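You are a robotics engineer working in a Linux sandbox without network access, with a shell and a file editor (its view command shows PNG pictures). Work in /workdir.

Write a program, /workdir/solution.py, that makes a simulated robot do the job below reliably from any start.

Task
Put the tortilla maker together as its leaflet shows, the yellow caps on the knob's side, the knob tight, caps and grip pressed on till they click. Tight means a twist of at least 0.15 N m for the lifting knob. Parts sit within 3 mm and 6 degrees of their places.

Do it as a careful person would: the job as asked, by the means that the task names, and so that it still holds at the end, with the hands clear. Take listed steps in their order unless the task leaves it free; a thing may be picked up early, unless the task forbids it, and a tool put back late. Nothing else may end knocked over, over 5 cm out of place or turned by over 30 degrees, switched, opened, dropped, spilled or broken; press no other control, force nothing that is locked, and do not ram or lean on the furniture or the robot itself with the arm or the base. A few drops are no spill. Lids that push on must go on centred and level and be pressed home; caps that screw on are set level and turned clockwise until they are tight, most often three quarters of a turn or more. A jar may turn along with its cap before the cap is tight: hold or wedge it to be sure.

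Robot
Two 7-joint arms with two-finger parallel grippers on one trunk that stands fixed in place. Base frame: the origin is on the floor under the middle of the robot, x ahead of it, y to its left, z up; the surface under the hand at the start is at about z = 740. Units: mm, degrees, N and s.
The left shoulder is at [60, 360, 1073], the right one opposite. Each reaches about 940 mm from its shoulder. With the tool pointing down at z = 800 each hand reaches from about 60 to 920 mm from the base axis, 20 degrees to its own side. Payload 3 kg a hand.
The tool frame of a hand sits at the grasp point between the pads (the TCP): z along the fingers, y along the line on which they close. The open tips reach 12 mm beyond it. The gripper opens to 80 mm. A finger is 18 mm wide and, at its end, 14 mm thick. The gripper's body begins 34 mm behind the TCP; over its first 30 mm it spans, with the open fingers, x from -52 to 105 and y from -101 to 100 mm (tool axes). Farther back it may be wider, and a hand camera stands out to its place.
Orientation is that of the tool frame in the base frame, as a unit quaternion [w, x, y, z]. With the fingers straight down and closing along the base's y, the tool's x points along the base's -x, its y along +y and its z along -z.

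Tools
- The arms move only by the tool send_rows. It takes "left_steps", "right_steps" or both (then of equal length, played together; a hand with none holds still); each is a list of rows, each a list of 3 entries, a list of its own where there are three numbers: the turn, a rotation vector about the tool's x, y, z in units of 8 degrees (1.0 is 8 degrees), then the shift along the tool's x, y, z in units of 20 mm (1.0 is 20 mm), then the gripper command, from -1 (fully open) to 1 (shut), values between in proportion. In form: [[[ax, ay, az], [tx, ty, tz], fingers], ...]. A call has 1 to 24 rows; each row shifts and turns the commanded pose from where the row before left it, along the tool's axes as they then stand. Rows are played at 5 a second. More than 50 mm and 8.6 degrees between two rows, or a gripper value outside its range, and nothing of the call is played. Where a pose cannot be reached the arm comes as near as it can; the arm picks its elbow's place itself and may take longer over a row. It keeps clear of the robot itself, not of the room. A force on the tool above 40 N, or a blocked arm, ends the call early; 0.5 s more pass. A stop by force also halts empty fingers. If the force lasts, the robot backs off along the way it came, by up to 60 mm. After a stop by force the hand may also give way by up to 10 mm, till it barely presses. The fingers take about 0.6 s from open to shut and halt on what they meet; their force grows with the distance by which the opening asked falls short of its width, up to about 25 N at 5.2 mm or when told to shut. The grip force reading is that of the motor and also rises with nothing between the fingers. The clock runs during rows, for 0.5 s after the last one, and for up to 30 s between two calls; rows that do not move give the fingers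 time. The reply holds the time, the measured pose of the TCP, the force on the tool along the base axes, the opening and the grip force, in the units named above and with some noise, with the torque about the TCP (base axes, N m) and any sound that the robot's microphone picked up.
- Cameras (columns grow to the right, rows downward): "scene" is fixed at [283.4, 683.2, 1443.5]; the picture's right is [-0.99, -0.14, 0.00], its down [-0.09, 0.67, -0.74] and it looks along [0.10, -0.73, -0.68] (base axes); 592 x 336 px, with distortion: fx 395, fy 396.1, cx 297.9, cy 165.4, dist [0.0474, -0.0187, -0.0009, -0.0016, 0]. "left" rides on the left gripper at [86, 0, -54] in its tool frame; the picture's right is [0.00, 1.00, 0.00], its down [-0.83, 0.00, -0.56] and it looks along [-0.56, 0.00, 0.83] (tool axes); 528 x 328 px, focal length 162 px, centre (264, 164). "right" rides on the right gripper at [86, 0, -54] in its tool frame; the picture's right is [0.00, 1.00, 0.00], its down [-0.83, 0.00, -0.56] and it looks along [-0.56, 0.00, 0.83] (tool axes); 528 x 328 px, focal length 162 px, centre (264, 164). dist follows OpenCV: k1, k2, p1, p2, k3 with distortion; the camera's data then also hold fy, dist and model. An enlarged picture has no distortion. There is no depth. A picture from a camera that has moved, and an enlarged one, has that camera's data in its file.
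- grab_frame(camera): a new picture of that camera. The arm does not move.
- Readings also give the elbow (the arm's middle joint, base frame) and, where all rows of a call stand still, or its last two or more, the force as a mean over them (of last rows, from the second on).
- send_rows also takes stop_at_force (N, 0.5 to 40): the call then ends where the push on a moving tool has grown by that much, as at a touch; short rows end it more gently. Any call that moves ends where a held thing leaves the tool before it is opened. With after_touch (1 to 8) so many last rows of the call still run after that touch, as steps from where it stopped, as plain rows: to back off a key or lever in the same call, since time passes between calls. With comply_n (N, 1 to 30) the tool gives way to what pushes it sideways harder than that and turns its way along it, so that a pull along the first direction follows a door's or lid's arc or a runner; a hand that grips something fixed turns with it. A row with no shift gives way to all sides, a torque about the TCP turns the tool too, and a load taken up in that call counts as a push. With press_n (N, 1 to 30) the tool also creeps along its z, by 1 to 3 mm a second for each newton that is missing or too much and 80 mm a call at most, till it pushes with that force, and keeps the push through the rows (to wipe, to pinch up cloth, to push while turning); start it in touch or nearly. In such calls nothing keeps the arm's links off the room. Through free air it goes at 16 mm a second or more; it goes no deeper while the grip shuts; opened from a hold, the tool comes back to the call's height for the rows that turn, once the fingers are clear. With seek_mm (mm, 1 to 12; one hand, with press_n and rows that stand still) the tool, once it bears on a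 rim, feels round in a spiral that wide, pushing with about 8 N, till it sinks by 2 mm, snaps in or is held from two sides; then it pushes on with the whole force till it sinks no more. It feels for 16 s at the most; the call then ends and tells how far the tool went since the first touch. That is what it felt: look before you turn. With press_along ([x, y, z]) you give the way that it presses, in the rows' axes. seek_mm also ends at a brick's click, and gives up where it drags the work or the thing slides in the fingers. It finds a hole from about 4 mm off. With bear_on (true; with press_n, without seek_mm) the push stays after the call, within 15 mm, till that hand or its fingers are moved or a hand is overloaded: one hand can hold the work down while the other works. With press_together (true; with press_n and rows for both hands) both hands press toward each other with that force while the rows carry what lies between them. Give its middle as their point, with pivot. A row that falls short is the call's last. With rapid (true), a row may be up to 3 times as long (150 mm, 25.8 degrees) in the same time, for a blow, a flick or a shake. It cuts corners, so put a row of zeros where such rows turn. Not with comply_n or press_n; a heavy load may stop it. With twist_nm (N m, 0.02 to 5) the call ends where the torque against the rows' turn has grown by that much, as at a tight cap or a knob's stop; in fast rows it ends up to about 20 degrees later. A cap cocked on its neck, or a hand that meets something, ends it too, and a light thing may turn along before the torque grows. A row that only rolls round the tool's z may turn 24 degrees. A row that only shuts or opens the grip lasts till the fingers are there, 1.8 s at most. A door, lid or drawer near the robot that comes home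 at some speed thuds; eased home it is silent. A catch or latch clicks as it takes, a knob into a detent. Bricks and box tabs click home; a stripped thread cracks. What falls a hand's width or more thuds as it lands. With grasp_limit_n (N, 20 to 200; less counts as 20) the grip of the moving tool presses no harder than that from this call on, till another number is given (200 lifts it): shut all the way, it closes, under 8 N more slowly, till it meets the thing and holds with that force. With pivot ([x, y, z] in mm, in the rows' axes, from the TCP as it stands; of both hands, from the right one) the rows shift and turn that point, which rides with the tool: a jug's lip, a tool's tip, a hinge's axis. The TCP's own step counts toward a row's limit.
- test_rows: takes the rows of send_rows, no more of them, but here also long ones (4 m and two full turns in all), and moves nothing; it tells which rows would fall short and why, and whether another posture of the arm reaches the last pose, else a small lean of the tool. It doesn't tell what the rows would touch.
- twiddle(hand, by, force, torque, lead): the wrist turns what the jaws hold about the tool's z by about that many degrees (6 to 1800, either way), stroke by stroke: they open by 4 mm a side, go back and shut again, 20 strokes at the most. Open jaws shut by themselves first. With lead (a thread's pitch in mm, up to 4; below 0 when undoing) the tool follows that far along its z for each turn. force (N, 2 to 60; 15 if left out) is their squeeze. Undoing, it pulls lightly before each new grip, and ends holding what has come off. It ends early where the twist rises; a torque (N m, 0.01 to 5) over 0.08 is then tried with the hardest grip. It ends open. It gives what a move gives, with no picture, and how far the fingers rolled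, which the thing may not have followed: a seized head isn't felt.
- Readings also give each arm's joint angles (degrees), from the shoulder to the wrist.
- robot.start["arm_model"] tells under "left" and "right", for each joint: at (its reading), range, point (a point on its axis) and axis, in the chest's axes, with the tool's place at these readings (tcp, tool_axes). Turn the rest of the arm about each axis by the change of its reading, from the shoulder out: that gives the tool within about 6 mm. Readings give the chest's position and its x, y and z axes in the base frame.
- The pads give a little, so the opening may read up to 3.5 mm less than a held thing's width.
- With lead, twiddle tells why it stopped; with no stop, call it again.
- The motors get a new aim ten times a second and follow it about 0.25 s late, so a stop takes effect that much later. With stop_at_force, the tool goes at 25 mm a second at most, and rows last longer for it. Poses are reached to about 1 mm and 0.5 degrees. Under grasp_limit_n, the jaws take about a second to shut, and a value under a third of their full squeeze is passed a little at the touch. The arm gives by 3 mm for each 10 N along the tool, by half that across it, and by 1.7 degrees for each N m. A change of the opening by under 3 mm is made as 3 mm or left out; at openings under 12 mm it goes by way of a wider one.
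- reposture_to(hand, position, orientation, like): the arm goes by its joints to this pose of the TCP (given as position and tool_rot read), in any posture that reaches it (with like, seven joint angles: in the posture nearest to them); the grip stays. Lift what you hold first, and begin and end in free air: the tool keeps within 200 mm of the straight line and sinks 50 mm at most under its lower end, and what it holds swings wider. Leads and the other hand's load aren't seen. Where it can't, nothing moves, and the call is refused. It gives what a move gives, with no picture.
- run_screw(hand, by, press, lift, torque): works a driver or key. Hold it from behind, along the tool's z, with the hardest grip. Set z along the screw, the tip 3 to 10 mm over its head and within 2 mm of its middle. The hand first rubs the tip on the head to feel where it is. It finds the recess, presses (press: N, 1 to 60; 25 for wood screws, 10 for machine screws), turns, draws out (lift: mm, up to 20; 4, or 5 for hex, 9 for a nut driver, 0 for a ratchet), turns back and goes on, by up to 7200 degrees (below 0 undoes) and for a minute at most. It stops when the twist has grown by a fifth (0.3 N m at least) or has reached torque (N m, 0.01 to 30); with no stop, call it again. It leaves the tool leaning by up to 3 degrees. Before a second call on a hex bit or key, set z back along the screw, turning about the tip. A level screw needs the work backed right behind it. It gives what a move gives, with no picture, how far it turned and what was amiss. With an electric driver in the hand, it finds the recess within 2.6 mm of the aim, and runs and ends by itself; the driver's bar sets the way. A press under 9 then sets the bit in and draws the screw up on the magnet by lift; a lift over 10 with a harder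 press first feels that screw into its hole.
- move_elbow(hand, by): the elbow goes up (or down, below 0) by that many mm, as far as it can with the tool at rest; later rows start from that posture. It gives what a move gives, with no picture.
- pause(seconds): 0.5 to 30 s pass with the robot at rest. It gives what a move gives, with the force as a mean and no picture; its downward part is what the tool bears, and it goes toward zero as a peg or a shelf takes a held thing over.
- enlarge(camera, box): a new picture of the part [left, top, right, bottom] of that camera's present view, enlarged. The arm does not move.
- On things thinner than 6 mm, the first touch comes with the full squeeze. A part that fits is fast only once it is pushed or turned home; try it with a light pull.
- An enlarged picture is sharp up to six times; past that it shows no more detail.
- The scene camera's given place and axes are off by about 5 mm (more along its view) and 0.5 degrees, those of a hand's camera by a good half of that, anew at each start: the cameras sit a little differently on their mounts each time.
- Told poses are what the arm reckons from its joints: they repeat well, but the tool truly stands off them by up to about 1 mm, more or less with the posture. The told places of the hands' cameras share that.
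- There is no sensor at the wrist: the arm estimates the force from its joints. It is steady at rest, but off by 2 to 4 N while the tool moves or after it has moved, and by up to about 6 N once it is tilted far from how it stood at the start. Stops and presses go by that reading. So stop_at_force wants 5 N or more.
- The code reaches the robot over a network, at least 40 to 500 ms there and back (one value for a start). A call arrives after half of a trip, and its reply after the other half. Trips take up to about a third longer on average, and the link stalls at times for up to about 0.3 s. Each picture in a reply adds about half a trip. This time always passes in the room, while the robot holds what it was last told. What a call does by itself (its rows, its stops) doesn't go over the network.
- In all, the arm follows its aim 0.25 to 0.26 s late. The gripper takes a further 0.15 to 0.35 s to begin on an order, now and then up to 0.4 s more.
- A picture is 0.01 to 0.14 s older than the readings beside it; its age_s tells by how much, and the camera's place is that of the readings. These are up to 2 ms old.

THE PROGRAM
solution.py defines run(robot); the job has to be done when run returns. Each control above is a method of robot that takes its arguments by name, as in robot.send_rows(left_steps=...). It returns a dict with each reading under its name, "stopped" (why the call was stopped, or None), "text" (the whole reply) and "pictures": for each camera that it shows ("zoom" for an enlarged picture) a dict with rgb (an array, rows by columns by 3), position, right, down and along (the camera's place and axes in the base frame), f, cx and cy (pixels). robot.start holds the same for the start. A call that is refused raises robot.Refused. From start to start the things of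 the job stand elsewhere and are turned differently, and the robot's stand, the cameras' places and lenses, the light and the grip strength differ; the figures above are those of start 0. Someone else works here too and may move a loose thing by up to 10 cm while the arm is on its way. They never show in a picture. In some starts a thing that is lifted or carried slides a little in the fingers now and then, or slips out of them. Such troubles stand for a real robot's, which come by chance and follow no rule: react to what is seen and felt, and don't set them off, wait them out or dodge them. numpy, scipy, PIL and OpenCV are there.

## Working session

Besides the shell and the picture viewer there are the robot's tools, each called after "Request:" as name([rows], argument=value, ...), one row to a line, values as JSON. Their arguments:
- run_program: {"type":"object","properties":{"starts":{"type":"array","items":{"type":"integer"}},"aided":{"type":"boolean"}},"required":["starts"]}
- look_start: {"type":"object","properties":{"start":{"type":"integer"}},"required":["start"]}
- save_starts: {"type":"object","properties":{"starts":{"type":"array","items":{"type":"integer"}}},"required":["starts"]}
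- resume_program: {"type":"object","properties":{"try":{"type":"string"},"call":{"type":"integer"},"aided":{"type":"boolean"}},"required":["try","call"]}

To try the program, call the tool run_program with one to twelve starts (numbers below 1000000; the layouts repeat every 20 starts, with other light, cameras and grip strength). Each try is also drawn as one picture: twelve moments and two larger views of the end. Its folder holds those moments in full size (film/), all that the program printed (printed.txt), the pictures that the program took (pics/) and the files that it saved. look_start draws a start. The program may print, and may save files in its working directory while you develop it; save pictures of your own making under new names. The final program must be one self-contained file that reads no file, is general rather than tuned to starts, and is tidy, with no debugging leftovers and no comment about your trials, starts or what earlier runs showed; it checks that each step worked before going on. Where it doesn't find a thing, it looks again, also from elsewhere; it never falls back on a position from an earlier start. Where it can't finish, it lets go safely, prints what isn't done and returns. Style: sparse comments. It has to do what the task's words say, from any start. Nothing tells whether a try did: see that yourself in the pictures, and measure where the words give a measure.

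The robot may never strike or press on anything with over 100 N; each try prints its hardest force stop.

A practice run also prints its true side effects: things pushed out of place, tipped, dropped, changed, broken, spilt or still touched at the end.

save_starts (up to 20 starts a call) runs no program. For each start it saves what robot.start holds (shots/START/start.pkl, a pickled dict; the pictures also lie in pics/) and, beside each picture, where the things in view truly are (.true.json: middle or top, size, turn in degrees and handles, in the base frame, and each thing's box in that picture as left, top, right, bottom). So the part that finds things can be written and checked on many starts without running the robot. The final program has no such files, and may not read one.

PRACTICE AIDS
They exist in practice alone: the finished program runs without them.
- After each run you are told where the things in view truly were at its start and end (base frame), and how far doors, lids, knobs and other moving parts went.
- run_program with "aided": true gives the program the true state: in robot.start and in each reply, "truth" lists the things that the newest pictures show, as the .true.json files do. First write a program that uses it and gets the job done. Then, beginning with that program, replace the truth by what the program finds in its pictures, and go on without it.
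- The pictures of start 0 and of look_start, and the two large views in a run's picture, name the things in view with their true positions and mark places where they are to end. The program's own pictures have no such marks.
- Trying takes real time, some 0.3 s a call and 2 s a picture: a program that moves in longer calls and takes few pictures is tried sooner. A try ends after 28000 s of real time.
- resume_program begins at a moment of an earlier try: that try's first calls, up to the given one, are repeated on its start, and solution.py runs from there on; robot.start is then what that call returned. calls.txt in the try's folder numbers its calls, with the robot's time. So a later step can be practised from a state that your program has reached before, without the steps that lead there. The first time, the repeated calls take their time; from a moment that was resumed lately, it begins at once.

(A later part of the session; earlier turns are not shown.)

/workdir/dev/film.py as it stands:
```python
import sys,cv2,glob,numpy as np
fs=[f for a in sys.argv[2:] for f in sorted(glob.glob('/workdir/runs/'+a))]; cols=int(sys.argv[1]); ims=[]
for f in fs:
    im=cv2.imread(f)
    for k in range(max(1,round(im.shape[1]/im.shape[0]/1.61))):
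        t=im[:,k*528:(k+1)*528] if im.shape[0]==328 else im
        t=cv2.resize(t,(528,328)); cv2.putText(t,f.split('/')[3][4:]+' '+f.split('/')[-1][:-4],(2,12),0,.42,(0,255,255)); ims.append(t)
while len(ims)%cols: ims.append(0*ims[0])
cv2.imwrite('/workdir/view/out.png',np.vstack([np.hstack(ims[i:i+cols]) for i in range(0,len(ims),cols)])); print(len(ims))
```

Request:
run_program(starts=[43,50,51,53,54,55,56,57,58,59])

```text
start 43: the program ran to its end; ended at 1369 s after 1042 calls; force stops 0; side effects: none; picture: runs/036_start43/film.png
truly, at the start (base frame, mm): tortilla maker base middle [429.0, -115.0, 752.0], turned -95.0 degrees; press liner middle [553.0, -341.0, 751.0], turned 90.0 degrees; short press post middle [324.0, 47.0, 777.0], turned 178.0 degrees; short press post middle [289.0, 115.0, 773.0], turned 21.0 degrees; tall press post middle [270.0, 198.0, 785.0], turned 125.0 degrees; tall press post middle [485.0, 291.0, 785.0], turned 91.0 degrees; pressing plate middle [503.0, 116.0, 762.0], turned -89.0 degrees; press lever middle [514.0, 230.0, 751.0], turned -90.0 degrees; hinge pin middle [337.0, -296.0, 755.0], turned 1.0 degrees; hinge pin middle [377.0, -296.0, 755.0], turned 1.0 degrees; lifting knob middle [273.0, -441.0, 754.0], turned 70.0 degrees; pin cap middle [336.0, -387.0, 755.0], turned 0.0 degrees; pin cap middle [376.0, -386.0, 755.0], turned 0.0 degrees; lever grip middle [418.0, -334.0, 759.0], turned 0.0 degrees; post holder middle [358.0, 97.0, 750.0], turned -92.0 degrees; pin rest middle [379.0, -334.0, 747.0], turned -90.0 degrees
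truly, at the end (base frame, mm): tortilla maker base middle [428.0, -116.0, 752.0], turned -94.0 degrees; press liner middle [427.0, -130.0, 771.0], turned -94.0 degrees; short press post middle [529.0, -150.0, 781.0], turned -94.0 degrees; short press post middle [533.0, -98.0, 781.0], turned 86.0 degrees; tall press post middle [324.0, -134.0, 793.0], turned 85.0 degrees; tall press post middle [328.0, -82.0, 793.0], turned -94.0 degrees; pressing plate middle [444.0, -117.0, 786.0], turned -95.0 degrees; press lever middle [444.0, -117.0, 820.0], turned -94.0 degrees; hinge pin middle [326.0, -105.0, 820.0], turned 176.0 degrees; hinge pin middle [531.0, -121.0, 797.0], turned -6.0 degrees; lifting knob middle [374.0, -166.0, 798.0], turned -60.0 degrees; pin cap middle [323.0, -153.0, 820.0], turned 176.0 degrees; pin cap middle [528.0, -170.0, 797.0], turned -7.0 degrees; lever grip middle [583.0, -127.0, 820.0], turned 86.0 degrees; red tape gun middle [455.0, 467.0, 769.0], turned 5.0 degrees
390 the knob slipped out of the fingers
472 something has been moved
530 no way to bring the knob to its place

start 50: the program ran to its end; ended at 1324 s after 1140 calls; force stops 0; side effects: none; picture: runs/036_start50/film.png
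truly, at the start (base frame, mm): tortilla maker base middle [530.0, -171.0, 752.0], turned -94.0 degrees; press liner middle [620.0, -393.0, 751.0], turned 101.0 degrees; short press post middle [323.0, 11.0, 773.0], turned 37.0 degrees; short press post middle [322.0, 80.0, 773.0], turned 176.0 degrees; tall press post middle [328.0, -145.0, 785.0], turned -91.0 degrees; tall press post middle [347.0, -98.0, 785.0], turned -8.0 degrees; pressing plate middle [571.0, 45.0, 762.0], turned -81.0 degrees; press lever middle [574.0, 209.0, 751.0], turned -87.0 degrees; hinge pin middle [407.0, -352.0, 755.0], turned -1.0 degrees; hinge pin middle [447.0, -353.0, 755.0], turned -1.0 degrees; lifting knob middle [410.0, -549.0, 754.0], turned 168.0 degrees; pin cap middle [403.0, -443.0, 755.0], turned -2.0 degrees; pin cap middle [443.0, -444.0, 755.0], turned -2.0 degrees; lever grip middle [487.0, -393.0, 759.0], turned -2.0 degrees; pin rest middle [448.0, -392.0, 747.0], turned -92.0 degrees; post holder middle [380.0, 47.0, 750.0], turned -90.0 degrees
truly, at the end (base frame, mm): tortilla maker base middle [530.0, -170.0, 752.0], turned -94.0 degrees; press liner middle [528.0, -184.0, 771.0], turned -93.0 degrees; short press post middle [631.0, -203.0, 781.0], turned -94.0 degrees; short press post middle [634.0, -151.0, 781.0], turned -94.0 degrees; tall press post middle [429.0, -138.0, 793.0], turned -94.0 degrees; tall press post middle [426.0, -190.0, 793.0], turned -94.0 degrees; pressing plate middle [545.0, -172.0, 786.0], turned -94.0 degrees; press lever middle [545.0, -172.0, 820.0], turned -94.0 degrees; hinge pin middle [427.0, -162.0, 820.0], turned -4.0 degrees; hinge pin middle [633.0, -175.0, 796.0], turned -4.0 degrees; lifting knob middle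 [476.0, -222.0, 798.0], turned -79.0 degrees; pin cap middle [629.0, -223.0, 796.0], turned -4.0 degrees; pin cap middle [424.0, -210.0, 820.0], turned -3.0 degrees; lever grip middle [684.0, -181.0, 820.0], turned -95.0 degrees; red tape gun middle [505.0, 417.0, 769.0], turned 5.0 degrees
truly, parts that move: brown carton right bottom flap turns from 90 (shut) to 0 (open) degrees: -0 at the start, -0 to -0 on the way, -0 at the end; brown carton right wall turns from 90 (shut) to 0 (open) degrees: 2 at the start, 2 to 2 on the way, 2 at the end
819 the grip does not hold still
898 the grip slipped out of the fingers
957 no way to bring the grip to its place
1015 no way to bring the grip to its place

start 51: the program ran to its end; ended at 338 s after 345 calls; force stops 0; side effects: none; picture: runs/036_start51/film.png
truly, at the start (base frame, mm): tortilla maker base middle [550.0, -62.0, 752.0], turned -91.0 degrees; press liner middle [642.0, -289.0, 751.0], turned -91.0 degrees; short press post middle [385.0, -214.0, 773.0], turned 25.0 degrees; short press post middle [389.0, -147.0, 773.0], turned 31.0 degrees; tall press post middle [368.0, 217.0, 785.0], turned -119.0 degrees; tall press post middle [388.0, 302.0, 785.0], turned -149.0 degrees; pressing plate middle [634.0, 138.0, 762.0], turned -91.0 degrees; press lever middle [664.0, 275.0, 751.0], turned -79.0 degrees; hinge pin middle [436.0, -300.0, 755.0], turned 0.0 degrees; hinge pin middle [476.0, -301.0, 755.0], turned 0.0 degrees; lifting knob middle [371.0, -386.0, 754.0], turned -142.0 degrees; pin cap middle [433.0, -391.0, 755.0], turned -1.0 degrees; pin cap middle [473.0, -391.0, 755.0], turned -1.0 degrees; lever grip middle [516.0, -340.0, 759.0], turned -1.0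 degrees; pin rest middle [477.0, -339.0, 747.0], turned -91.0 degrees; post holder middle [430.0, 147.0, 750.0], turned -90.0 degrees
truly, at the end (base frame, mm): tortilla maker base middle [550.0, -62.0, 752.0], turned -91.0 degrees; press liner middle [642.0, -289.0, 751.0], turned -91.0 degrees; short press post middle [385.0, -214.0, 773.0], turned 25.0 degrees; short press post middle [389.0, -147.0, 773.0], turned 31.0 degrees; tall press post middle [368.0, 217.0, 785.0], turned -119.0 degrees; tall press post middle [388.0, 302.0, 785.0], turned -149.0 degrees; pressing plate middle [634.0, 138.0, 762.0], turned -91.0 degrees; press lever middle [664.0, 275.0, 751.0], turned -79.0 degrees; hinge pin middle [436.0, -300.0, 755.0], turned 0.0 degrees; hinge pin middle [476.0, -301.0, 755.0], turned 0.0 degrees; lifting knob middle [371.0, -386.0, 754.0], turned -142.0 degrees; pin cap middle [433.0, -391.0, 755.0], turned -1.0 degrees; pin cap middle [473.0, -391.0, 755.0], turned -1.0 degrees; lever grip middle [516.0, -340.0, 759.0], turned -1.0 degrees
111 the liner slipped out of the fingers
171 the liner lies differently
228 the liner lies differently
285 the liner lies differently
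342 the liner is not where it was
Stopped, because the liner is not where it was. Not done: the liner, the first short post, drawing the base into reach, the second short post, the first tall post, the second tall post, drawing the base into reach, the plate, the plate's pin, the knob, straightening the plate, the lever, the lever's pin, the first cap, the second cap, the grip, straightening the lever.

start 53: the program ran to its end; ended at 1276 s after 852 calls; force stops 0; side effects: none; picture: runs/036_start53/film.png
truly, at the start (base frame, mm): tortilla maker base middle [570.0, -109.0, 752.0], turned -86.0 degrees; press liner middle [672.0, -357.0, 751.0], turned -173.0 degrees; short press post middle [396.0, -201.0, 773.0], turned 90.0 degrees; short press post middle [363.0, 20.0, 773.0], turned 53.0 degrees; tall press post middle [370.0, 88.0, 785.0], turned 15.0 degrees; tall press post middle [454.0, 257.0, 785.0], turned 114.0 degrees; pressing plate middle [643.0, 108.0, 762.0], turned -90.0 degrees; press lever middle [635.0, 269.0, 751.0], turned -102.0 degrees; hinge pin middle [420.0, -311.0, 755.0], turned 4.0 degrees; hinge pin middle [460.0, -308.0, 755.0], turned 4.0 degrees; lifting knob middle [472.0, -515.0, 754.0], turned 169.0 degrees; pin cap middle [425.0, -401.0, 755.0], turned 4.0 degrees; pin cap middle [465.0, -399.0, 755.0], turned 4.0 degrees; lever grip middle [503.0, -344.0, 759.0], turned 4.0 degrees; pin rest middle [464.0, -347.0, 747.0], turned -86.0 degrees; tortilla maker leaflet middle [874.0, -38.0, 873.0], turned -86.0 degrees
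truly, at the end (base frame, mm): tortilla maker base middle [569.0, -108.0, 752.0], turned -86.0 degrees; press liner middle [570.0, -123.0, 771.0], turned -86.0 degrees; short press post middle [674.0, -129.0, 781.0], turned -87.0 degrees; short press post middle [671.0, -76.0, 781.0], turned 94.0 degrees; tall press post middle [468.0, -141.0, 793.0], turned 93.0 degrees; tall press post middle [465.0, -89.0, 793.0], turned 94.0 degrees; pressing plate middle [585.0, -108.0, 786.0], turned -87.0 degrees; press lever middle [584.0, -108.0, 820.0], turned -86.0 degrees; hinge pin middle [672.0, -100.0, 797.0], turned 2.0 degrees; hinge pin middle [466.0, -112.0, 820.0], turned 3.0 degrees; lifting knob middle [522.0, -166.0, 798.0], turned -87.0 degrees; pin cap middle [675.0, -148.0, 797.0], turned 2.0 degrees; pin cap middle [469.0, -161.0, 820.0], turned 3.0 degrees; lever grip middle [723.0, -99.0, 820.0], turned 94.0 degrees
516 something has been moved

start 54: the program ran to its end; ended at 1110 s after 963 calls; force stops 0; side effects: none; picture: runs/036_start54/film.png
truly, at the start (base frame, mm): tortilla maker base middle [548.0, -140.0, 752.0], turned -88.0 degrees; press liner middle [698.0, -350.0, 751.0], turned -93.0 degrees; short press post middle [382.0, 64.0, 773.0], turned 56.0 degrees; short press post middle [345.0, 170.0, 773.0], turned 23.0 degrees; tall press post middle [466.0, -16.0, 785.0], turned -41.0 degrees; tall press post middle [377.0, -171.0, 785.0], turned 113.0 degrees; pressing plate middle [604.0, 89.0, 762.0], turned -92.0 degrees; press lever middle [602.0, 287.0, 751.0], turned -116.0 degrees; hinge pin middle [388.0, -342.0, 755.0], turned -4.0 degrees; hinge pin middle [428.0, -345.0, 755.0], turned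 -4.0 degrees; lifting knob middle [485.0, -533.0, 754.0], turned 45.0 degrees; pin cap middle [380.0, -432.0, 755.0], turned -4.0 degrees; pin cap middle [420.0, -435.0, 755.0], turned -4.0 degrees; lever grip middle [466.0, -386.0, 759.0], turned -4.0 degrees; post holder middle [430.0, 97.0, 750.0], turned -90.0 degrees; pin rest middle [427.0, -383.0, 747.0], turned -94.0 degrees
truly, at the end (base frame, mm): tortilla maker base middle [548.0, -141.0, 752.0], turned -89.0 degrees; press liner middle [548.0, -155.0, 771.0], turned -88.0 degrees; short press post middle [651.0, -165.0, 781.0], turned -89.0 degrees; short press post middle [650.0, -113.0, 781.0], turned 91.0 degrees; tall press post middle [446.0, -169.0, 793.0], turned -89.0 degrees; tall press post middle [445.0, -117.0, 793.0], turned 91.0 degrees; pressing plate middle [564.0, -141.0, 786.0], turned -89.0 degrees; press lever middle [563.0, -141.0, 820.0], turned -89.0 degrees; hinge pin middle [651.0, -137.0, 796.0], turned 1.0 degrees; hinge pin middle [445.0, -140.0, 820.0], turned -179.0 degrees; lifting knob middle [499.0, -197.0, 798.0], turned 158.0 degrees; pin cap middle [446.0, -189.0, 820.0], turned -179.0 degrees; pin cap middle [652.0, -185.0, 796.0], turned 1.0 degrees; lever grip middle [703.0, -138.0, 820.0], turned 91.0 degrees
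truly, parts that move: brown carton right wall turns from 90 (shut) to 0 (open) degrees: 2 at the start, 2 to 2 on the way, 2 at the end; brown carton right bottom flap turns from 90 (shut) to 0 (open) degrees: -0 at the start, -0 to -0 on the way, -0 at the end
259 the plate is not where it was
325 the plate slipped out of the fingers

start 55: the program ran to its end; ended at 1209 s after 993 calls; force stops 0; side effects: none; picture: runs/036_start55/film.png
truly, at the start (base frame, mm): tortilla maker base middle [667.0, -90.0, 752.0], turned -89.0 degrees; press liner middle [731.0, -293.0, 751.0], turned -77.0 degrees; short press post middle [456.0, 80.0, 773.0], turned -67.0 degrees; short press post middle [586.0, 269.0, 773.0], turned -79.0 degrees; tall press post middle [473.0, -84.0, 785.0], turned 171.0 degrees; tall press post middle [488.0, -15.0, 785.0], turned -4.0 degrees; pressing plate middle [740.0, 118.0, 762.0], turned -99.0 degrees; press lever middle [792.0, 301.0, 751.0], turned -83.0 degrees; hinge pin middle [479.0, -281.0, 755.0], turned 12.0 degrees; hinge pin middle [518.0, -273.0, 755.0], turned 12.0 degrees; lifting knob middle [668.0, -440.0, 754.0], turned -163.0 degrees; pin cap middle [495.0, -370.0, 755.0], turned 11.0 degrees; pin cap middle [535.0, -362.0, 755.0], turned 11.0 degrees; lever grip middle [566.0, -303.0, 759.0], turned 11.0 degrees; pin rest middle [528.0, -310.0, 747.0], turned -79.0 degrees; post holder middle [530.0, 147.0, 750.0], turned -90.0 degrees
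truly, at the end (base frame, mm): tortilla maker base middle [639.0, -94.0, 752.0], turned -87.0 degrees; press liner middle [640.0, -107.0, 771.0], turned -87.0 degrees; short press post middle [741.0, -63.0, 781.0], turned -87.0 degrees; short press post middle [743.0, -115.0, 781.0], turned 93.0 degrees; tall press post middle [537.0, -124.0, 793.0], turned 93.0 degrees; tall press post middle [534.0, -72.0, 793.0], turned -88.0 degrees; pressing plate middle [655.0, -93.0, 786.0], turned -87.0 degrees; press lever middle [653.0, -94.0, 820.0], turned -88.0 degrees; hinge pin middle [742.0, -87.0, 796.0], turned 3.0 degrees; hinge pin middle [535.0, -95.0, 820.0], turned -178.0 degrees; lifting knob middle [591.0, -151.0, 798.0], turned -59.0 degrees; pin cap middle [537.0, -144.0, 820.0], turned 2.0 degrees; pin cap middle [744.0, -135.0, 796.0], turned 3.0 degrees; lever grip middle [793.0, -88.0, 820.0], turned 92.0 degrees
847 no free way for the left arm

start 56: the program ran to its end; ended at 1761 s after 1455 calls; force stops 0; side effects: none; picture: runs/036_start56/film.png
truly, at the start (base frame, mm): tortilla maker base middle [670.0, -78.0, 752.0], turned -90.0 degrees; press liner middle [734.0, -387.0, 751.0], turned -175.0 degrees; short press post middle [612.0, 78.0, 750.0], turned 17.0 degrees; short press post middle [475.0, 46.0, 773.0], turned 124.0 degrees; tall press post middle [491.0, 162.0, 785.0], turned 133.0 degrees; tall press post middle [510.0, -48.0, 785.0], turned 100.0 degrees; pressing plate middle [754.0, 117.0, 762.0], turned -89.0 degrees; press lever middle [769.0, 304.0, 751.0], turned -115.0 degrees; hinge pin middle [517.0, -250.0, 755.0], turned 4.0 degrees; hinge pin middle [557.0, -247.0, 755.0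], turned 4.0 degrees; lifting knob middle [475.0, -481.0, 754.0], turned 32.0 degrees; pin cap middle [522.0, -340.0, 755.0], turned 4.0 degrees; pin cap middle [562.0, -337.0, 755.0], turned 4.0 degrees; lever grip middle [601.0, -283.0, 759.0], turned 4.0 degrees; pin rest middle [562.0, -285.0, 747.0], turned -86.0 degrees; post holder middle [552.0, 133.0, 750.0], turned -88.0 degrees
truly, at the end (base frame, mm): tortilla maker base middle [637.0, -80.0, 752.0], turned -91.0 degrees; press liner middle [636.0, -93.0, 771.0], turned -91.0 degrees; short press post middle [739.0, -108.0, 781.0], turned 89.0 degrees; short press post middle [740.0, -56.0, 781.0], turned 89.0 degrees; tall press post middle [535.0, -51.0, 793.0], turned 89.0 degrees; tall press post middle [534.0, -104.0, 793.0], turned 89.0 degrees; pressing plate middle [653.0, -81.0, 786.0], turned -91.0 degrees; press lever middle [652.0, -80.0, 820.0], turned -91.0 degrees; hinge pin middle [740.0, -79.0, 796.0], turned -1.0 degrees; hinge pin middle [534.0, -75.0, 820.0], turned 179.0 degrees; lifting knob middle [586.0, -134.0, 798.0], turned 123.0 degrees; pin cap middle [533.0, -123.0, 820.0], turned -1.0 degrees; pin cap middle [739.0, -128.0, 796.0], turned -1.0 degrees; lever grip middle [791.0, -84.0, 820.0], turned 89.0 degrees
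135 the short post slipped out of the fingers
195 the short post is not where it was
332 the short post slipped out of the fingers
441 the short post slipped out of the fingers
501 the short post is not where it was
797 something has been moved
1257 the cap slipped out of the fingers

start 57: the program ran to its end; ended at 1167 s after 963 calls; force stops 0; side effects: none; picture: runs/036_start57/film.png
truly, at the start (base frame, mm): tortilla maker base middle [396.0, -76.0, 752.0], turned -95.0 degrees; press liner middle [537.0, -383.0, 751.0], turned -105.0 degrees; short press post middle [579.0, -72.0, 773.0], turned -95.0 degrees; short press post middle [205.0, 260.0, 773.0], turned -98.0 degrees; tall press post middle [217.0, 41.0, 785.0], turned -59.0 degrees; tall press post middle [601.0, 356.0, 785.0], turned -47.0 degrees; pressing plate middle [497.0, 154.0, 762.0], turned -98.0 degrees; press lever middle [331.0, 324.0, 751.0], turned -89.0 degrees; hinge pin middle [293.0, -265.0, 755.0], turned -6.0 degrees; hinge pin middle [333.0, -270.0, 755.0], turned -6.0 degrees; lifting knob middle [230.0, -164.0, 754.0], turned 155.0 degrees; pin cap middle [281.0, -355.0, 755.0], turned -7.0 degrees; pin cap middle [321.0, -360.0, 755.0], turned -7.0 degrees; lever grip middle [369.0, -313.0, 759.0], turned -7.0 degrees; tortilla maker leaflet middle [743.0, -33.0, 873.0], turned -89.0 degrees; pin rest middle [330.0, -308.0, 747.0], turned -97.0 degrees
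truly, at the end (base frame, mm): tortilla maker base middle [396.0, -76.0, 752.0], turned -95.0 degrees; press liner middle [395.0, -91.0, 771.0], turned -94.0 degrees; short press post middle [501.0, -59.0, 781.0], turned -95.0 degrees; short press post middle [497.0, -111.0, 781.0], turned -95.0 degrees; tall press post middle [291.0, -94.0, 793.0], turned -95.0 degrees; tall press post middle [295.0, -42.0, 793.0], turned -95.0 degrees; pressing plate middle [412.0, -77.0, 786.0], turned -95.0 degrees; press lever middle [411.0, -79.0, 820.0], turned -95.0 degrees; hinge pin middle [293.0, -66.0, 820.0], turned 177.0 degrees; hinge pin middle [499.0, -82.0, 796.0], turned 176.0 degrees; lifting knob middle [342.0, -127.0, 798.0], turned -16.0 degrees; pin cap middle [495.0, -131.0, 797.0], turned -6.0 degrees; pin cap middle [289.0, -114.0, 820.0], turned 178.0 degrees; lever grip middle [369.0, -313.0, 759.0], turned -7.0 degrees; pin rest middle [330.0, -308.0, 747.0], turned -97.0 degrees; post holder middle [280.0, 147.0, 750.0], turned -90.0 degrees
187 the fingers missed the short post
661 something has been moved
949 no free way for the right arm
951 no free way for the right arm
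953 no free way for the right arm
955 no free way for the right arm
957 no free way for the right arm
Stopped, because no free way for the right arm. Not done: the grip, straightening the lever.
The hands are not clear yet: no free way for the right arm.
The hands are not clear yet: no free way for the right arm.
The hands are not clear yet: no free way for the right arm.

start 58: the program ran to its end; ended at 1699 s after 1296 calls; force stops 0; side effects: none; picture: runs/036_start58/film.png
truly, at the start (base frame, mm): tortilla maker base middle [631.0, -56.0, 752.0], turned 92.0 degrees; press liner middle [741.0, -256.0, 751.0], turned -82.0 degrees; short press post middle [465.0, 102.0, 773.0], turned -131.0 degrees; short press post middle [775.0, 356.0, 773.0], turned 178.0 degrees; tall press post middle [807.0, -114.0, 785.0], turned -144.0 degrees; tall press post middle [472.0, 225.0, 785.0], turned 157.0 degrees; pressing plate middle [691.0, 166.0, 762.0], turned -94.0 degrees; press lever middle [698.0, 287.0, 751.0], turned -90.0 degrees; hinge pin middle [516.0, -245.0, 755.0], turned 9.0 degrees; hinge pin middle [555.0, -240.0, 755.0], turned 9.0 degrees; lifting knob middle [686.0, -414.0, 754.0], turned -32.0 degrees; pin cap middle [527.0, -335.0, 755.0], turned 8.0 degrees; pin cap middle [567.0, -330.0, 755.0], turned 8.0 degrees; lever grip middle [602.0, -272.0, 759.0], turned 8.0 degrees; post holder middle [530.0, 147.0, 750.0], turned -90.0 degrees; pin rest middle [563.0, -278.0, 747.0], turned -82.0 degrees
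truly, at the end (base frame, mm): tortilla maker base middle [629.0, -52.0, 752.0], turned 94.0 degrees; press liner middle [628.0, -38.0, 771.0], turned 94.0 degrees; short press post middle [528.0, -85.0, 781.0], turned -86.0 degrees; short press post middle [524.0, -33.0, 781.0], turned 94.0 degrees; tall press post middle [733.0, -69.0, 793.0], turned -86.0 degrees; tall press post middle [729.0, -17.0, 793.0], turned 95.0 degrees; pressing plate middle [613.0, -53.0, 786.0], turned 94.0 degrees; press lever middle [613.0, -53.0, 820.0], turned 95.0 degrees; hinge pin middle [731.0, -46.0, 820.0], turned -175.0 degrees; hinge pin middle [526.0, -62.0, 796.0], turned -176.0 degrees; lifting knob middle [675.0, 7.0, 798.0], turned 38.0 degrees; pin cap middle [523.0, -13.0, 796.0], turned -176.0 degrees; pin cap middle [727.0, 2.0, 820.0], turned -175.0 degrees; lever grip middle [474.0, -64.0, 820.0], turned 95.0 degrees
104 the liner is not where it was
906 the pin does not go through

start 59: the program ran to its end; ended at 1227 s after 1200 calls; force stops 0; side effects: none; picture: runs/036_start59/film.png
truly, at the start (base frame, mm): tortilla maker base middle [469.0, -113.0, 752.0], turned -92.0 degrees; press liner middle [649.0, -465.0, 751.0], turned -51.0 degrees; short press post middle [283.0, -45.0, 773.0], turned 99.0 degrees; short press post middle [516.0, 310.0, 773.0], turned -111.0 degrees; tall press post middle [297.0, -90.0, 785.0], turned -144.0 degrees; tall press post middle [502.0, 356.0, 785.0], turned 180.0 degrees; pressing plate middle [527.0, 113.0, 762.0], turned -82.0 degrees; press lever middle [508.0, 240.0, 751.0], turned -89.0 degrees; hinge pin middle [304.0, -316.0, 755.0], turned 3.0 degrees; hinge pin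 middle [344.0, -315.0, 755.0], turned 3.0 degrees; lifting knob middle [380.0, -533.0, 754.0], turned -107.0 degrees; pin cap middle [307.0, -407.0, 755.0], turned 2.0 degrees; pin cap middle [347.0, -405.0, 755.0], turned 2.0 degrees; lever grip middle [387.0, -351.0, 759.0], turned 2.0 degrees; pin rest middle [348.0, -353.0, 747.0], turned -88.0 degrees; post holder middle [330.0, 97.0, 750.0], turned -90.0 degrees
truly, at the end (base frame, mm): tortilla maker base middle [468.0, -112.0, 752.0], turned -91.0 degrees; press liner middle [468.0, -127.0, 771.0], turned -91.0 degrees; short press post middle [571.0, -141.0, 781.0], turned 88.0 degrees; short press post middle [572.0, -89.0, 781.0], turned -91.0 degrees; tall press post middle [365.0, -136.0, 793.0], turned 88.0 degrees; tall press post middle [366.0, -84.0, 793.0], turned 88.0 degrees; pressing plate middle [484.0, -114.0, 786.0], turned -91.0 degrees; press lever middle [484.0, -113.0, 820.0], turned -91.0 degrees; hinge pin middle [571.0, -113.0, 796.0], turned 179.0 degrees; hinge pin middle [366.0, -107.0, 820.0], turned -2.0 degrees; lifting knob middle [417.0, -167.0, 798.0], turned 2.0 degrees; pin cap middle [364.0, -156.0, 820.0], turned 178.0 degrees; pin cap middle [570.0, -161.0, 796.0], turned -1.0 degrees; lever grip middle [624.0, -116.0, 820.0], turned 89.0 degrees; red tape gun middle [455.0, 467.0, 769.0], turned 5.0 degrees
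106 the liner lies differently
165 the liner lies differently
349 the tall post slipped out of the fingers
409 the tall post lies differently
493 no way to bring the tall post to its place
867 something has been moved
```

```bash
cd /workdir; for s in 51 59; do echo == $s; grep -E "inspect liner|found \['liner|take liner" runs/036_start$s/log.txt | cut -c1-170; done; python3 dev/film.py 4 '036_start51/fit_0171_*' '036_start59/fit_0106_*'
```

```text
== 51
[102 97s r117] found ['liner'] liner [ 642.46 -288.66  750.85] 0.87
[102 97s r219] take liner right [ 642.46 -288.66  750.35] 2.63 [-127.28  127.28    0.  ]
[107 131s r239] inspect liner [(1.0, 207), (0.92, 187), (0.79, 222), (0.96, 167)] [0.27 0.13 0.  ] 0.03
[166 179s r299] take liner right [ 642.62 -288.67  780.59] 2.63 [-127.28  127.28    0.  ]
[171 185s r305] inspect liner [(0.58, 198), (0.59, 181), (0.51, 212), (0.63, 170)] [-4.41 -6.17  5.86] 2.40
[224 228s r358] take liner right [ 638.19 -295.28  785.84] 3.08 [127.28 127.28  -0.  ]
[228 235s r365] inspect liner [(0.55, 211), (0.7, 175), (0.56, 222), (0.62, 198)] [ 8.48 -0.98 -1.77] 89.52
[281 279s r418] take liner right [ 661.17 -282.43  784.71] 4.55 [-119.27 -119.27  -15.7 ]
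[285 285s r424] inspect liner [(0.51, 196), (0.69, 160), (0.51, 193), (0.67, 165)] [ 1.4   3.75 -1.21] 90.22
[338 327s r480] take liner right [ 648.44 -263.48  783.56] 2.59 [127.28 127.28  -0.  ]
[342 332s r486] inspect liner [(0.24, 200), (0.28, 174), (0.21, 222), (0.26, 188)] [-2.87  7.62  2.08] 90.27
== 59
[100 89s r94] found ['liner'] liner [ 649.97 -466.17  750.85] 0.94
[100 89s r205] take liner right [ 649.97 -466.17  750.35] 9.47 [173.87  -0.    46.59]
[106 125s r226] inspect liner [(0.7, 70), (0.98, 43), (1.0, 42), (1.0, 42)] [-0.59  1.15  0.  ] 179.96
[160 161s r275] take liner right [ 631.45 -442.61  750.35] 3.43 [127.28 127.28  -0.  ]
[165 167s r280] inspect liner [(0.74, 208), (0.93, 177), (0.93, 223), (0.87, 188)] [ 0.2  -0.53  0.  ] 180.00
[218 199s r327] take liner right [ 649.59 -465.55  750.35] 11.94 [  0. 150.   0.]
[223 206s r334] inspect liner [(0.92, 138), (0.81, 100), (0.9, 90), (0.79, 102)] [ 0.38 -0.2   0.  ] 0.03
[239 243s r392] take liner right [ 589.31 -415.99  750.26] 3.43 [127.28 127.28  -0.  ]
[244 249s r397] inspect liner [(0.99, 208), (0.95, 176), (0.75, 223), (0.89, 188)] [ 0.8  -0.86  0.07] 0.12
8
```

View /workdir/view/out.png

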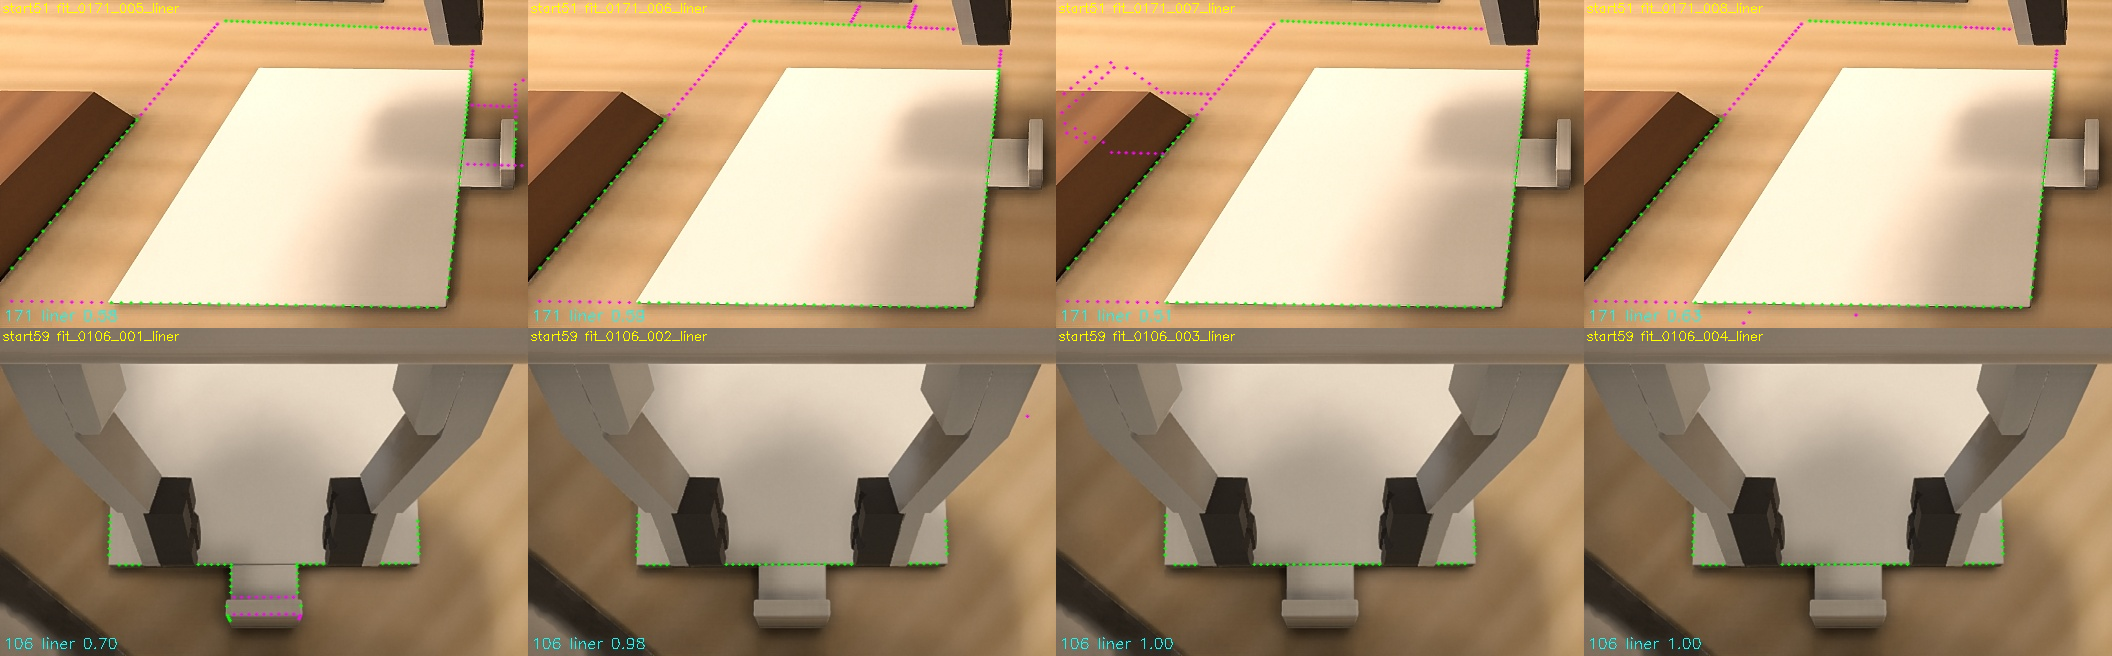

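```bash
cd /workdir && ls && wc -l src/* && cat build.sh && cat dev/x_a.py && cat src/f_arm.py
```

```text
build.sh
dev
pics
runs
shots
solution.py
src
start0
view
    97 src/a_geom.py
   134 src/b_shape.py
   148 src/c_parts.py
   184 src/d_vision.py
   216 src/e_find.py
    85 src/e_kin.py
   308 src/f_arm.py
   185 src/g_look.py
   164 src/h_plan.py
   210 src/i_skill.py
   442 src/j_steps.py
  2173 total
#!/bin/bash
cd /workdir
if [ "$1" = final ]; then cat src/*.py | grep -v '# DEV$' | sed -e :a -e '/^\n*$/{$d;N;ba' -e '}' > solution.py
else cat src/*.py dev/devtools.py "$@" > solution.py; fi
python3 -m py_compile solution.py && rm -rf __pycache__ && wc -l solution.py
STOP=False
WANT=eval(open('/workdir/dev/want.txt').read())
_run=run
def run(robot):
    try: _run(robot)
    except Halt: pass
    except Exception as e:
        log(traceback.format_exc()); print('CRASH',repr(e)[:100])
TRIES=5
# ---------------------------------------------------------------- an arm

class Lost(Failed):
    """The held part has left the fingers."""


class World:
    """The link to the robot, its newest readings and the things that it knows of."""

    def __init__(self, robot):
        self.robot = robot
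        self.state = dict(robot.start)
        self.things = []
        self.area = None
        self.heights = [TABLE]  # of the base's underside, as measured so far
        self.sways = itertools.cycle((0, 30, -25))  # each survey looks from other places
        self.heard = ""
        self.misses = []  # the arms and poses of grasps that came to nothing
        self.arms = {side: Arm(self, side) for side in HANDS}

    def call(self, control, **arguments):
        reply = getattr(self.robot, control)(**arguments)
        self.state.update(reply)
        self.heard += reply["text"]
        for arm in self.arms.values():
            if arm.held and arm.gap < 2.5:
                thing, arm.held = arm.held, None
                thing.pose = arm.pose @ arm.hold
                arm.aim = arm.pose
                raise Lost(f"the {thing.kind} slipped out of the fingers")
        return reply

    def play(self, paths, **options):
        """Sends each arm through its poses. Returns why it stopped early, if it did."""
        for first in range(0, max(map(len, paths.values())), 24):
            steps = {arm.side + "_steps": arm.rows(path[first:first + 24]) for arm, path in paths.items()}
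            stopped = self.call("send_rows", **steps, **options)["stopped"]
            if stopped or "press_n" in options:
                for arm in paths:
                    arm.aim = arm.pose
                return stopped
        return None

    def all(self, kind):
        return [t for t in self.things if t.kind == kind]

    def around(self, ignore=()):
        held = [arm.held for arm in self.arms.values()]
        return [t for t in self.things if t not in held and t not in ignore]

    def loose(self, kind):
        return [t for t in self.all(kind) if not t.seated]

    @property
    def base(self):
        return self.all("base")[0]

    @property
    def assembly(self):
        return [self.base] + [t for t in self.things if t.seated]

    def carry(self, move):
        for thing in self.assembly:
            thing.pose = move @ thing.pose

    def clearance(self, points, radii=0.0, ignore=()):
        centre = points.mean(0)
        reach = (np.linalg.norm(points - centre, axis=1) + radii).max() + 40
        close = [t for t in self.around(ignore) if t.is_within(reach, centre)]
        return min([40, float((points[:, 2] - radii).min()) - TABLE] + [t.clearance(points, radii) for t in close])


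class Arm:
    def __init__(self, world, side):
        self.world, self.side = world, side
        start = world.state
        self.chain = Chain(start["arm_model"][side], frame(start["chest position"], start["chest axes"]))
        self.aim = self.pose
        self.opening = 80.0
        self.held = self.hold = self.origin = self.entry = self.tint = None
        self.told_mount = self.mount = inv(self.pose) @ told_pose(start["pictures"][side])
        self.wide, self.pad_shots = start["pictures"][side], []
        self.home = pinch((450, 370 * SIDE[side], TABLE + 460))
        self.home_joints = self.chain.solve(self.home)[0]

    def read(self, name):
        return np.array(self.world.state[f"{self.side}_{name}"], float)

    @property
    def pose(self):
        T = shift(self.read("position"))
        T[:3, :3] = Rotation.from_quat(np.roll(self.read("tool_rot"), -1)).as_matrix()
        return T

    @property
    def gap(self):
        return float(self.read("finger_gap"))

    @property
    def other(self):
        return self.world.arms[OTHER[self.side]]

    def rows(self, path):
        rows = []
        for T in path:
            step, self.aim = inv(self.aim) @ T, T
            rows.append([(rotvec(step) / 8).tolist(), (step[:3, 3] / 20).tolist(), 1 - self.opening / 40])
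        return rows

    def path(self, T, speed):
        count = max(distance(self.aim, T) / (speed / 5), angle(self.aim, T) / 7, 1)
        return between(self.aim, T, int(np.ceil(count)))

    def line(self, T, speed=150, **options):
        return self.world.play({self: self.path(T, speed)}, **options)

    def go(self, T, speed=150, **options):
        """A straight move that must not meet anything."""
        stopped = self.line(T, speed, **options)
        if stopped or distance(self.pose, T) > 8 or angle(self.pose, T) > 4:
            self.aim = self.pose
            raise Failed(f"the {self.side} arm did not arrive ({stopped})")

    def rest(self, rows=1):
        self.world.play({self: [self.aim] * rows})

    def fingers(self, opening):
        if opening != self.opening:
            self.opening = float(opening)
            self.rest()

    def links(self, q):
        """Balls that cover the wrist and the forearm."""
        T, elbow, wrist = self.chain.forward(q)
        centres = np.vstack([apply(T, [(0, 0, -150), (0, 0, -200), (0, 0, -250)]), np.linspace(wrist, elbow, 7)])
        return centres, np.array([48] * 3 + [72] * 6 + [105])

    def room(self, T, opening, q=None, ignore=()):
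        """How far the hand at T, and the arm at q, stay from everything on the table."""
        room = self.world.clearance(apply(T, hand_shape(round(opening)).skin), ignore=ignore)
        return room if q is None else min(room, self.world.clearance(*self.links(q), ignore=ignore))

    def effort(self, T, opening, ignore=(), beside=None):
        """How awkward and how tight the pose is; infinite where it can't be taken."""
        def tightness(points, radii):
            room = self.world.clearance(points, radii, ignore)
            return 3 / room if room > 0.8 else np.inf

        pieces = hand_shape(round(opening)).pieces
        cost = tightness(apply(T, np.vstack(pieces[:6])), 0)
        q, awkward = self.chain.solve(T, passes=1) if np.isfinite(cost) else (None, 0)
        apart = 0 if q is None else self.apart(q, self.other.home_joints if beside is None else beside)
        if apart < 15:
            return np.inf
        centres, sizes = self.links(q)
        cost += tightness(apply(T, np.vstack(pieces[6:])), 2) + tightness(centres, sizes + 10)
        return cost + awkward + max(0, -SIDE[self.side] * T[1, 3]) / 200 + 30 / (apart - 10) - 1

    def apart(self, q, other_q):
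        """The room between the two arms."""
        tools, balls = [], []
        for arm, joints in ((self, q), (self.other, other_q)):
            tools.append(Thing("hand", arm.chain.forward(joints)[0], hand_shape(30)))
            balls.append(arm.links(joints))
        (a, ra), (b, rb) = balls
        return min((np.linalg.norm(a[:, None] - b, axis=2) - ra[:, None] - rb).min(), tools[0].clearance(b, rb),
                   tools[1].clearance(a, ra), tools[0].clearance(tools[1].points[::3]))

    def is_free(self, q0, q1, margin=14):
        """Whether the way from one posture to the other, by the joints or straight, clears everything."""
        count = int(np.ceil(np.abs(q1 - q0).max() / 2.5)) + 1
        straight = np.linspace(*(self.chain.forward(q)[0][:3, 3] for q in (q0, q1)), count)
        for q, point in zip(np.linspace(q0, q1, count), straight):
            swung = self.chain.forward(q)[0]
            for T in (swung, shift(point - swung[:3, 3]) @ swung):
                if self.room(T, self.gap, q) < margin or self.held and self.world.clearance(apply(T @ self.hold, self.held.shape.skin)) < margin:
                    return False
            if self.apart(q, self.other.read("joint angles")) < margin:
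                return False
        return True

    def lifted(self, T, height):
        """A pose above T, drawn away from the shoulder, the wall and the table's edge where they are close."""
        out = (T[:3, 3] - self.chain.shoulder) * (1, 1, 0)
        way = unit(out) * np.clip(370 - np.linalg.norm(out), 0, height) + height * Z
        if self.world.area is not None:
            inward = np.clip(self.world.area[0] + (90, 110) - T[:2, 3], 0, (2 * height, height / 2))
            way[:2] = max(way[0], inward[0]), way[1] + inward[1]
        return shift(way) @ T

    def perches(self, T, q):
        """The poses in free air that a straight move reaches from T, with their heights and postures."""
        found = [(0, T, q)] if self.is_free(q, q) else []
        for height in (25, 50, 80, 120, 170, 230):
            for pose, margin in ((self.lifted(T, height), 3), (raised(T, height), -np.inf)):
                there = self.chain.solve(pose, q)[0]
                if there is not None and self.is_free(there, there) and self.is_free(q, there, margin):
                    found.append((height, pose, there))
                    break
        return found

    def route(self, T):
        """The pose to rise to, the postures to swing through, and the pose from which to come down to T."""
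        goal = self.chain.solve(T)[0]
        if goal is None:
            raise Failed(f"a place is out of the {self.side} arm's reach")
        aside = lambda q, x, y: [self.chain.solve(shift(x, y * SIDE[self.side], 0) @ self.chain.forward(q)[0], q)[0]]
        detours = (lambda a, b: [], lambda a, b: aside((a + b) / 2, -80, 0), lambda a, b: aside(b, -30, 150),
                   lambda a, b: aside(a, -30, 150), lambda a, b: [np.r_[self.home_joints[:6], (a[6] + b[6]) / 2]])
        options = itertools.product(range(len(detours)), self.perches(self.aim, self.read("joint angles")), self.perches(T, goal))
        length = lambda k, start, end: 25 * k * (k + 2) + start[0] + end[0] + max(start[0], end[0])
        for k, (up, first, a), (down, last, b) in sorted(options, key=lambda option: length(*option)):
            stops = detours[k](a, b) + [b]
            if stops[0] is not None and all(self.is_free(*leg) for leg in zip([a] + stops, stops)):
                log("route", self.side, k, up, down, self.held and self.held.kind) if k or up + down > 170 else None  # DEV
                return first, stops, last
        raise Failed(f"no free way for the {self.side} arm")

    def travel(self, T):
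        for _ in range(4):
            first, stops, last = self.route(T)
            if first is self.aim:
                break
            self.go(first)
        else:
            raise Failed(f"no free way for the {self.side} arm")
        for q in stops[:-1]:
            self.swing(self.chain.forward(q)[0], q)
        self.swing(last, stops[-1])
        if last is not T:
            self.go(T, 100)

    def swing(self, T, q):
        quaternion = np.roll(Rotation.from_matrix(T[:3, :3]).as_quat(), 1)
        try:
            stopped = self.world.call("reposture_to", hand=self.side, position=T[:3, 3].tolist(),
                                      orientation=quaternion.tolist(), like=q.tolist())["stopped"]
        except self.world.robot.Refused:
            now, start, path = self.read("joint angles"), self.aim, []
            for pose in [self.chain.forward(p)[0] for p in np.linspace(now, q, 12)[1:-1]] + [T]:
                path += self.path(pose, 150)
                self.aim = pose
            self.aim = start
            stopped = self.world.play({self: path})
        self.aim = T
        if stopped or distance(self.pose, T) > 8 or angle(self.pose, T) > 4:
            self.aim = self.pose
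            raise Failed(f"the {self.side} arm did not arrive ({stopped})")

    def park(self):
        if distance(self.aim, self.home) > 30:
            self.travel(self.home)

    def picture(self, points=None, box=None):
        """The camera's picture, enlarged to a box or to what holds the points (tool frame)."""
        size = np.array(self.wide["rgb"].shape[1::-1])
        if box is None:
            uv = np.clip(View(self.wide, self.mount).project(points), 0, size)
            half = size / 2 * np.clip(((np.ptp(uv, axis=0) + 12) / size).max(), 1 / 6, 1)
            middle = np.clip((uv.min(0) + uv.max(0)) / 2, half, size - half)
            box = np.r_[middle - half, middle + half] / np.tile(size, 2)
        pixels = [int(round(v)) for v in np.tile(size, 2) * box]
        return self.world.robot.enlarge(camera=self.side, box=pixels)["pictures"]["zoom"]

    def look(self, points=None, box=None):
        """A view of the points (base frame), or of a share of the whole picture."""
        picture = self.picture(None if points is None else apply(inv(self.pose), points), box)
        tool = told_pose(picture) @ inv(self.told_mount)
        view = View(picture, tool @ self.mount, Thing("hand", tool, hand_shape(round(self.gap))))
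        view.tint = self.tint
        return view

    def calibrate(self):
        """Finds where the camera truly sits on the hand, from the finger pads at two openings."""
        self.mount, self.pad_shots = self.told_mount, []
        for opening in (80, 26):
            self.fingers(opening)
            pads = pad_shape(self.gap)
            if not self.pad_shots:
                view = View(self.picture([(0, -70, -15), (0, 70, 25)]), self.mount)
                moves = moves_about(self.mount, span(8, 1), span(8, 1), span(15, 1.5), 0, 0, 0)
                found = fit([view], pads, moves[np.argmax(sweep([view], pads, np.eye(4), moves, 0.6))],
                            (3, 3, 3, 0, 0, 1), (1.5, 1, 0.5), axes=self.mount)[0]
                self.mount = inv(found) @ self.mount
            halves = np.array_split(pads.edges[:, :3], 2)
            self.pad_shots += [(View(self.picture(half), self.mount), pads) for half in halves]
        self.fit_mount()

    def fit_mount(self, views=(), thing=None):
        """Fits the camera's place to the pads, and its aim to views of one thing from several sides."""
        shots = self.pad_shots + [(view, thing.shape) for view in views]

        def placed(view, v):
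            in_tool = inv(view.hand.pose) @ thing.pose @ motion(v[6:]) if view.hand else np.eye(4)
            return view.pose @ inv(self.mount @ motion(v)) @ in_tool

        x, sigma = np.zeros(12), np.array([3, 3, 3, 0.5, 0.5, 0.5, 9, 9, 9, 0.01, 0.01, 3])
        for reach in (1.2, 0.8, 0.5, 0.3, 0.25):
            traces = [{**t, "weight": t["weight"] * (0.1 if view.hand else 1)} for view, shape in shots
                      for t in trace_all([view], shape, placed(view, x), reach * (5 if view.hand else 1))]
            x = robust_step(lambda v: np.concatenate([misses([t], placed(t["view"], v)) for t in traces]), x, sigma, traces)
        score = np.mean([support([view], pads, placed(view, x), tolerance=0.2) for view, pads in self.pad_shots])
        log("mount", self.side, x, score, thing and (thing.pose @ motion(x[6:]))[:3, 3], [round(support([v], thing.shape, placed(v, x)), 2) for v in views])  # DEV
        if score < 0.6:
            raise Failed(f"the {self.side} camera does not show its fingers")
        self.mount = self.mount @ motion(x)
```

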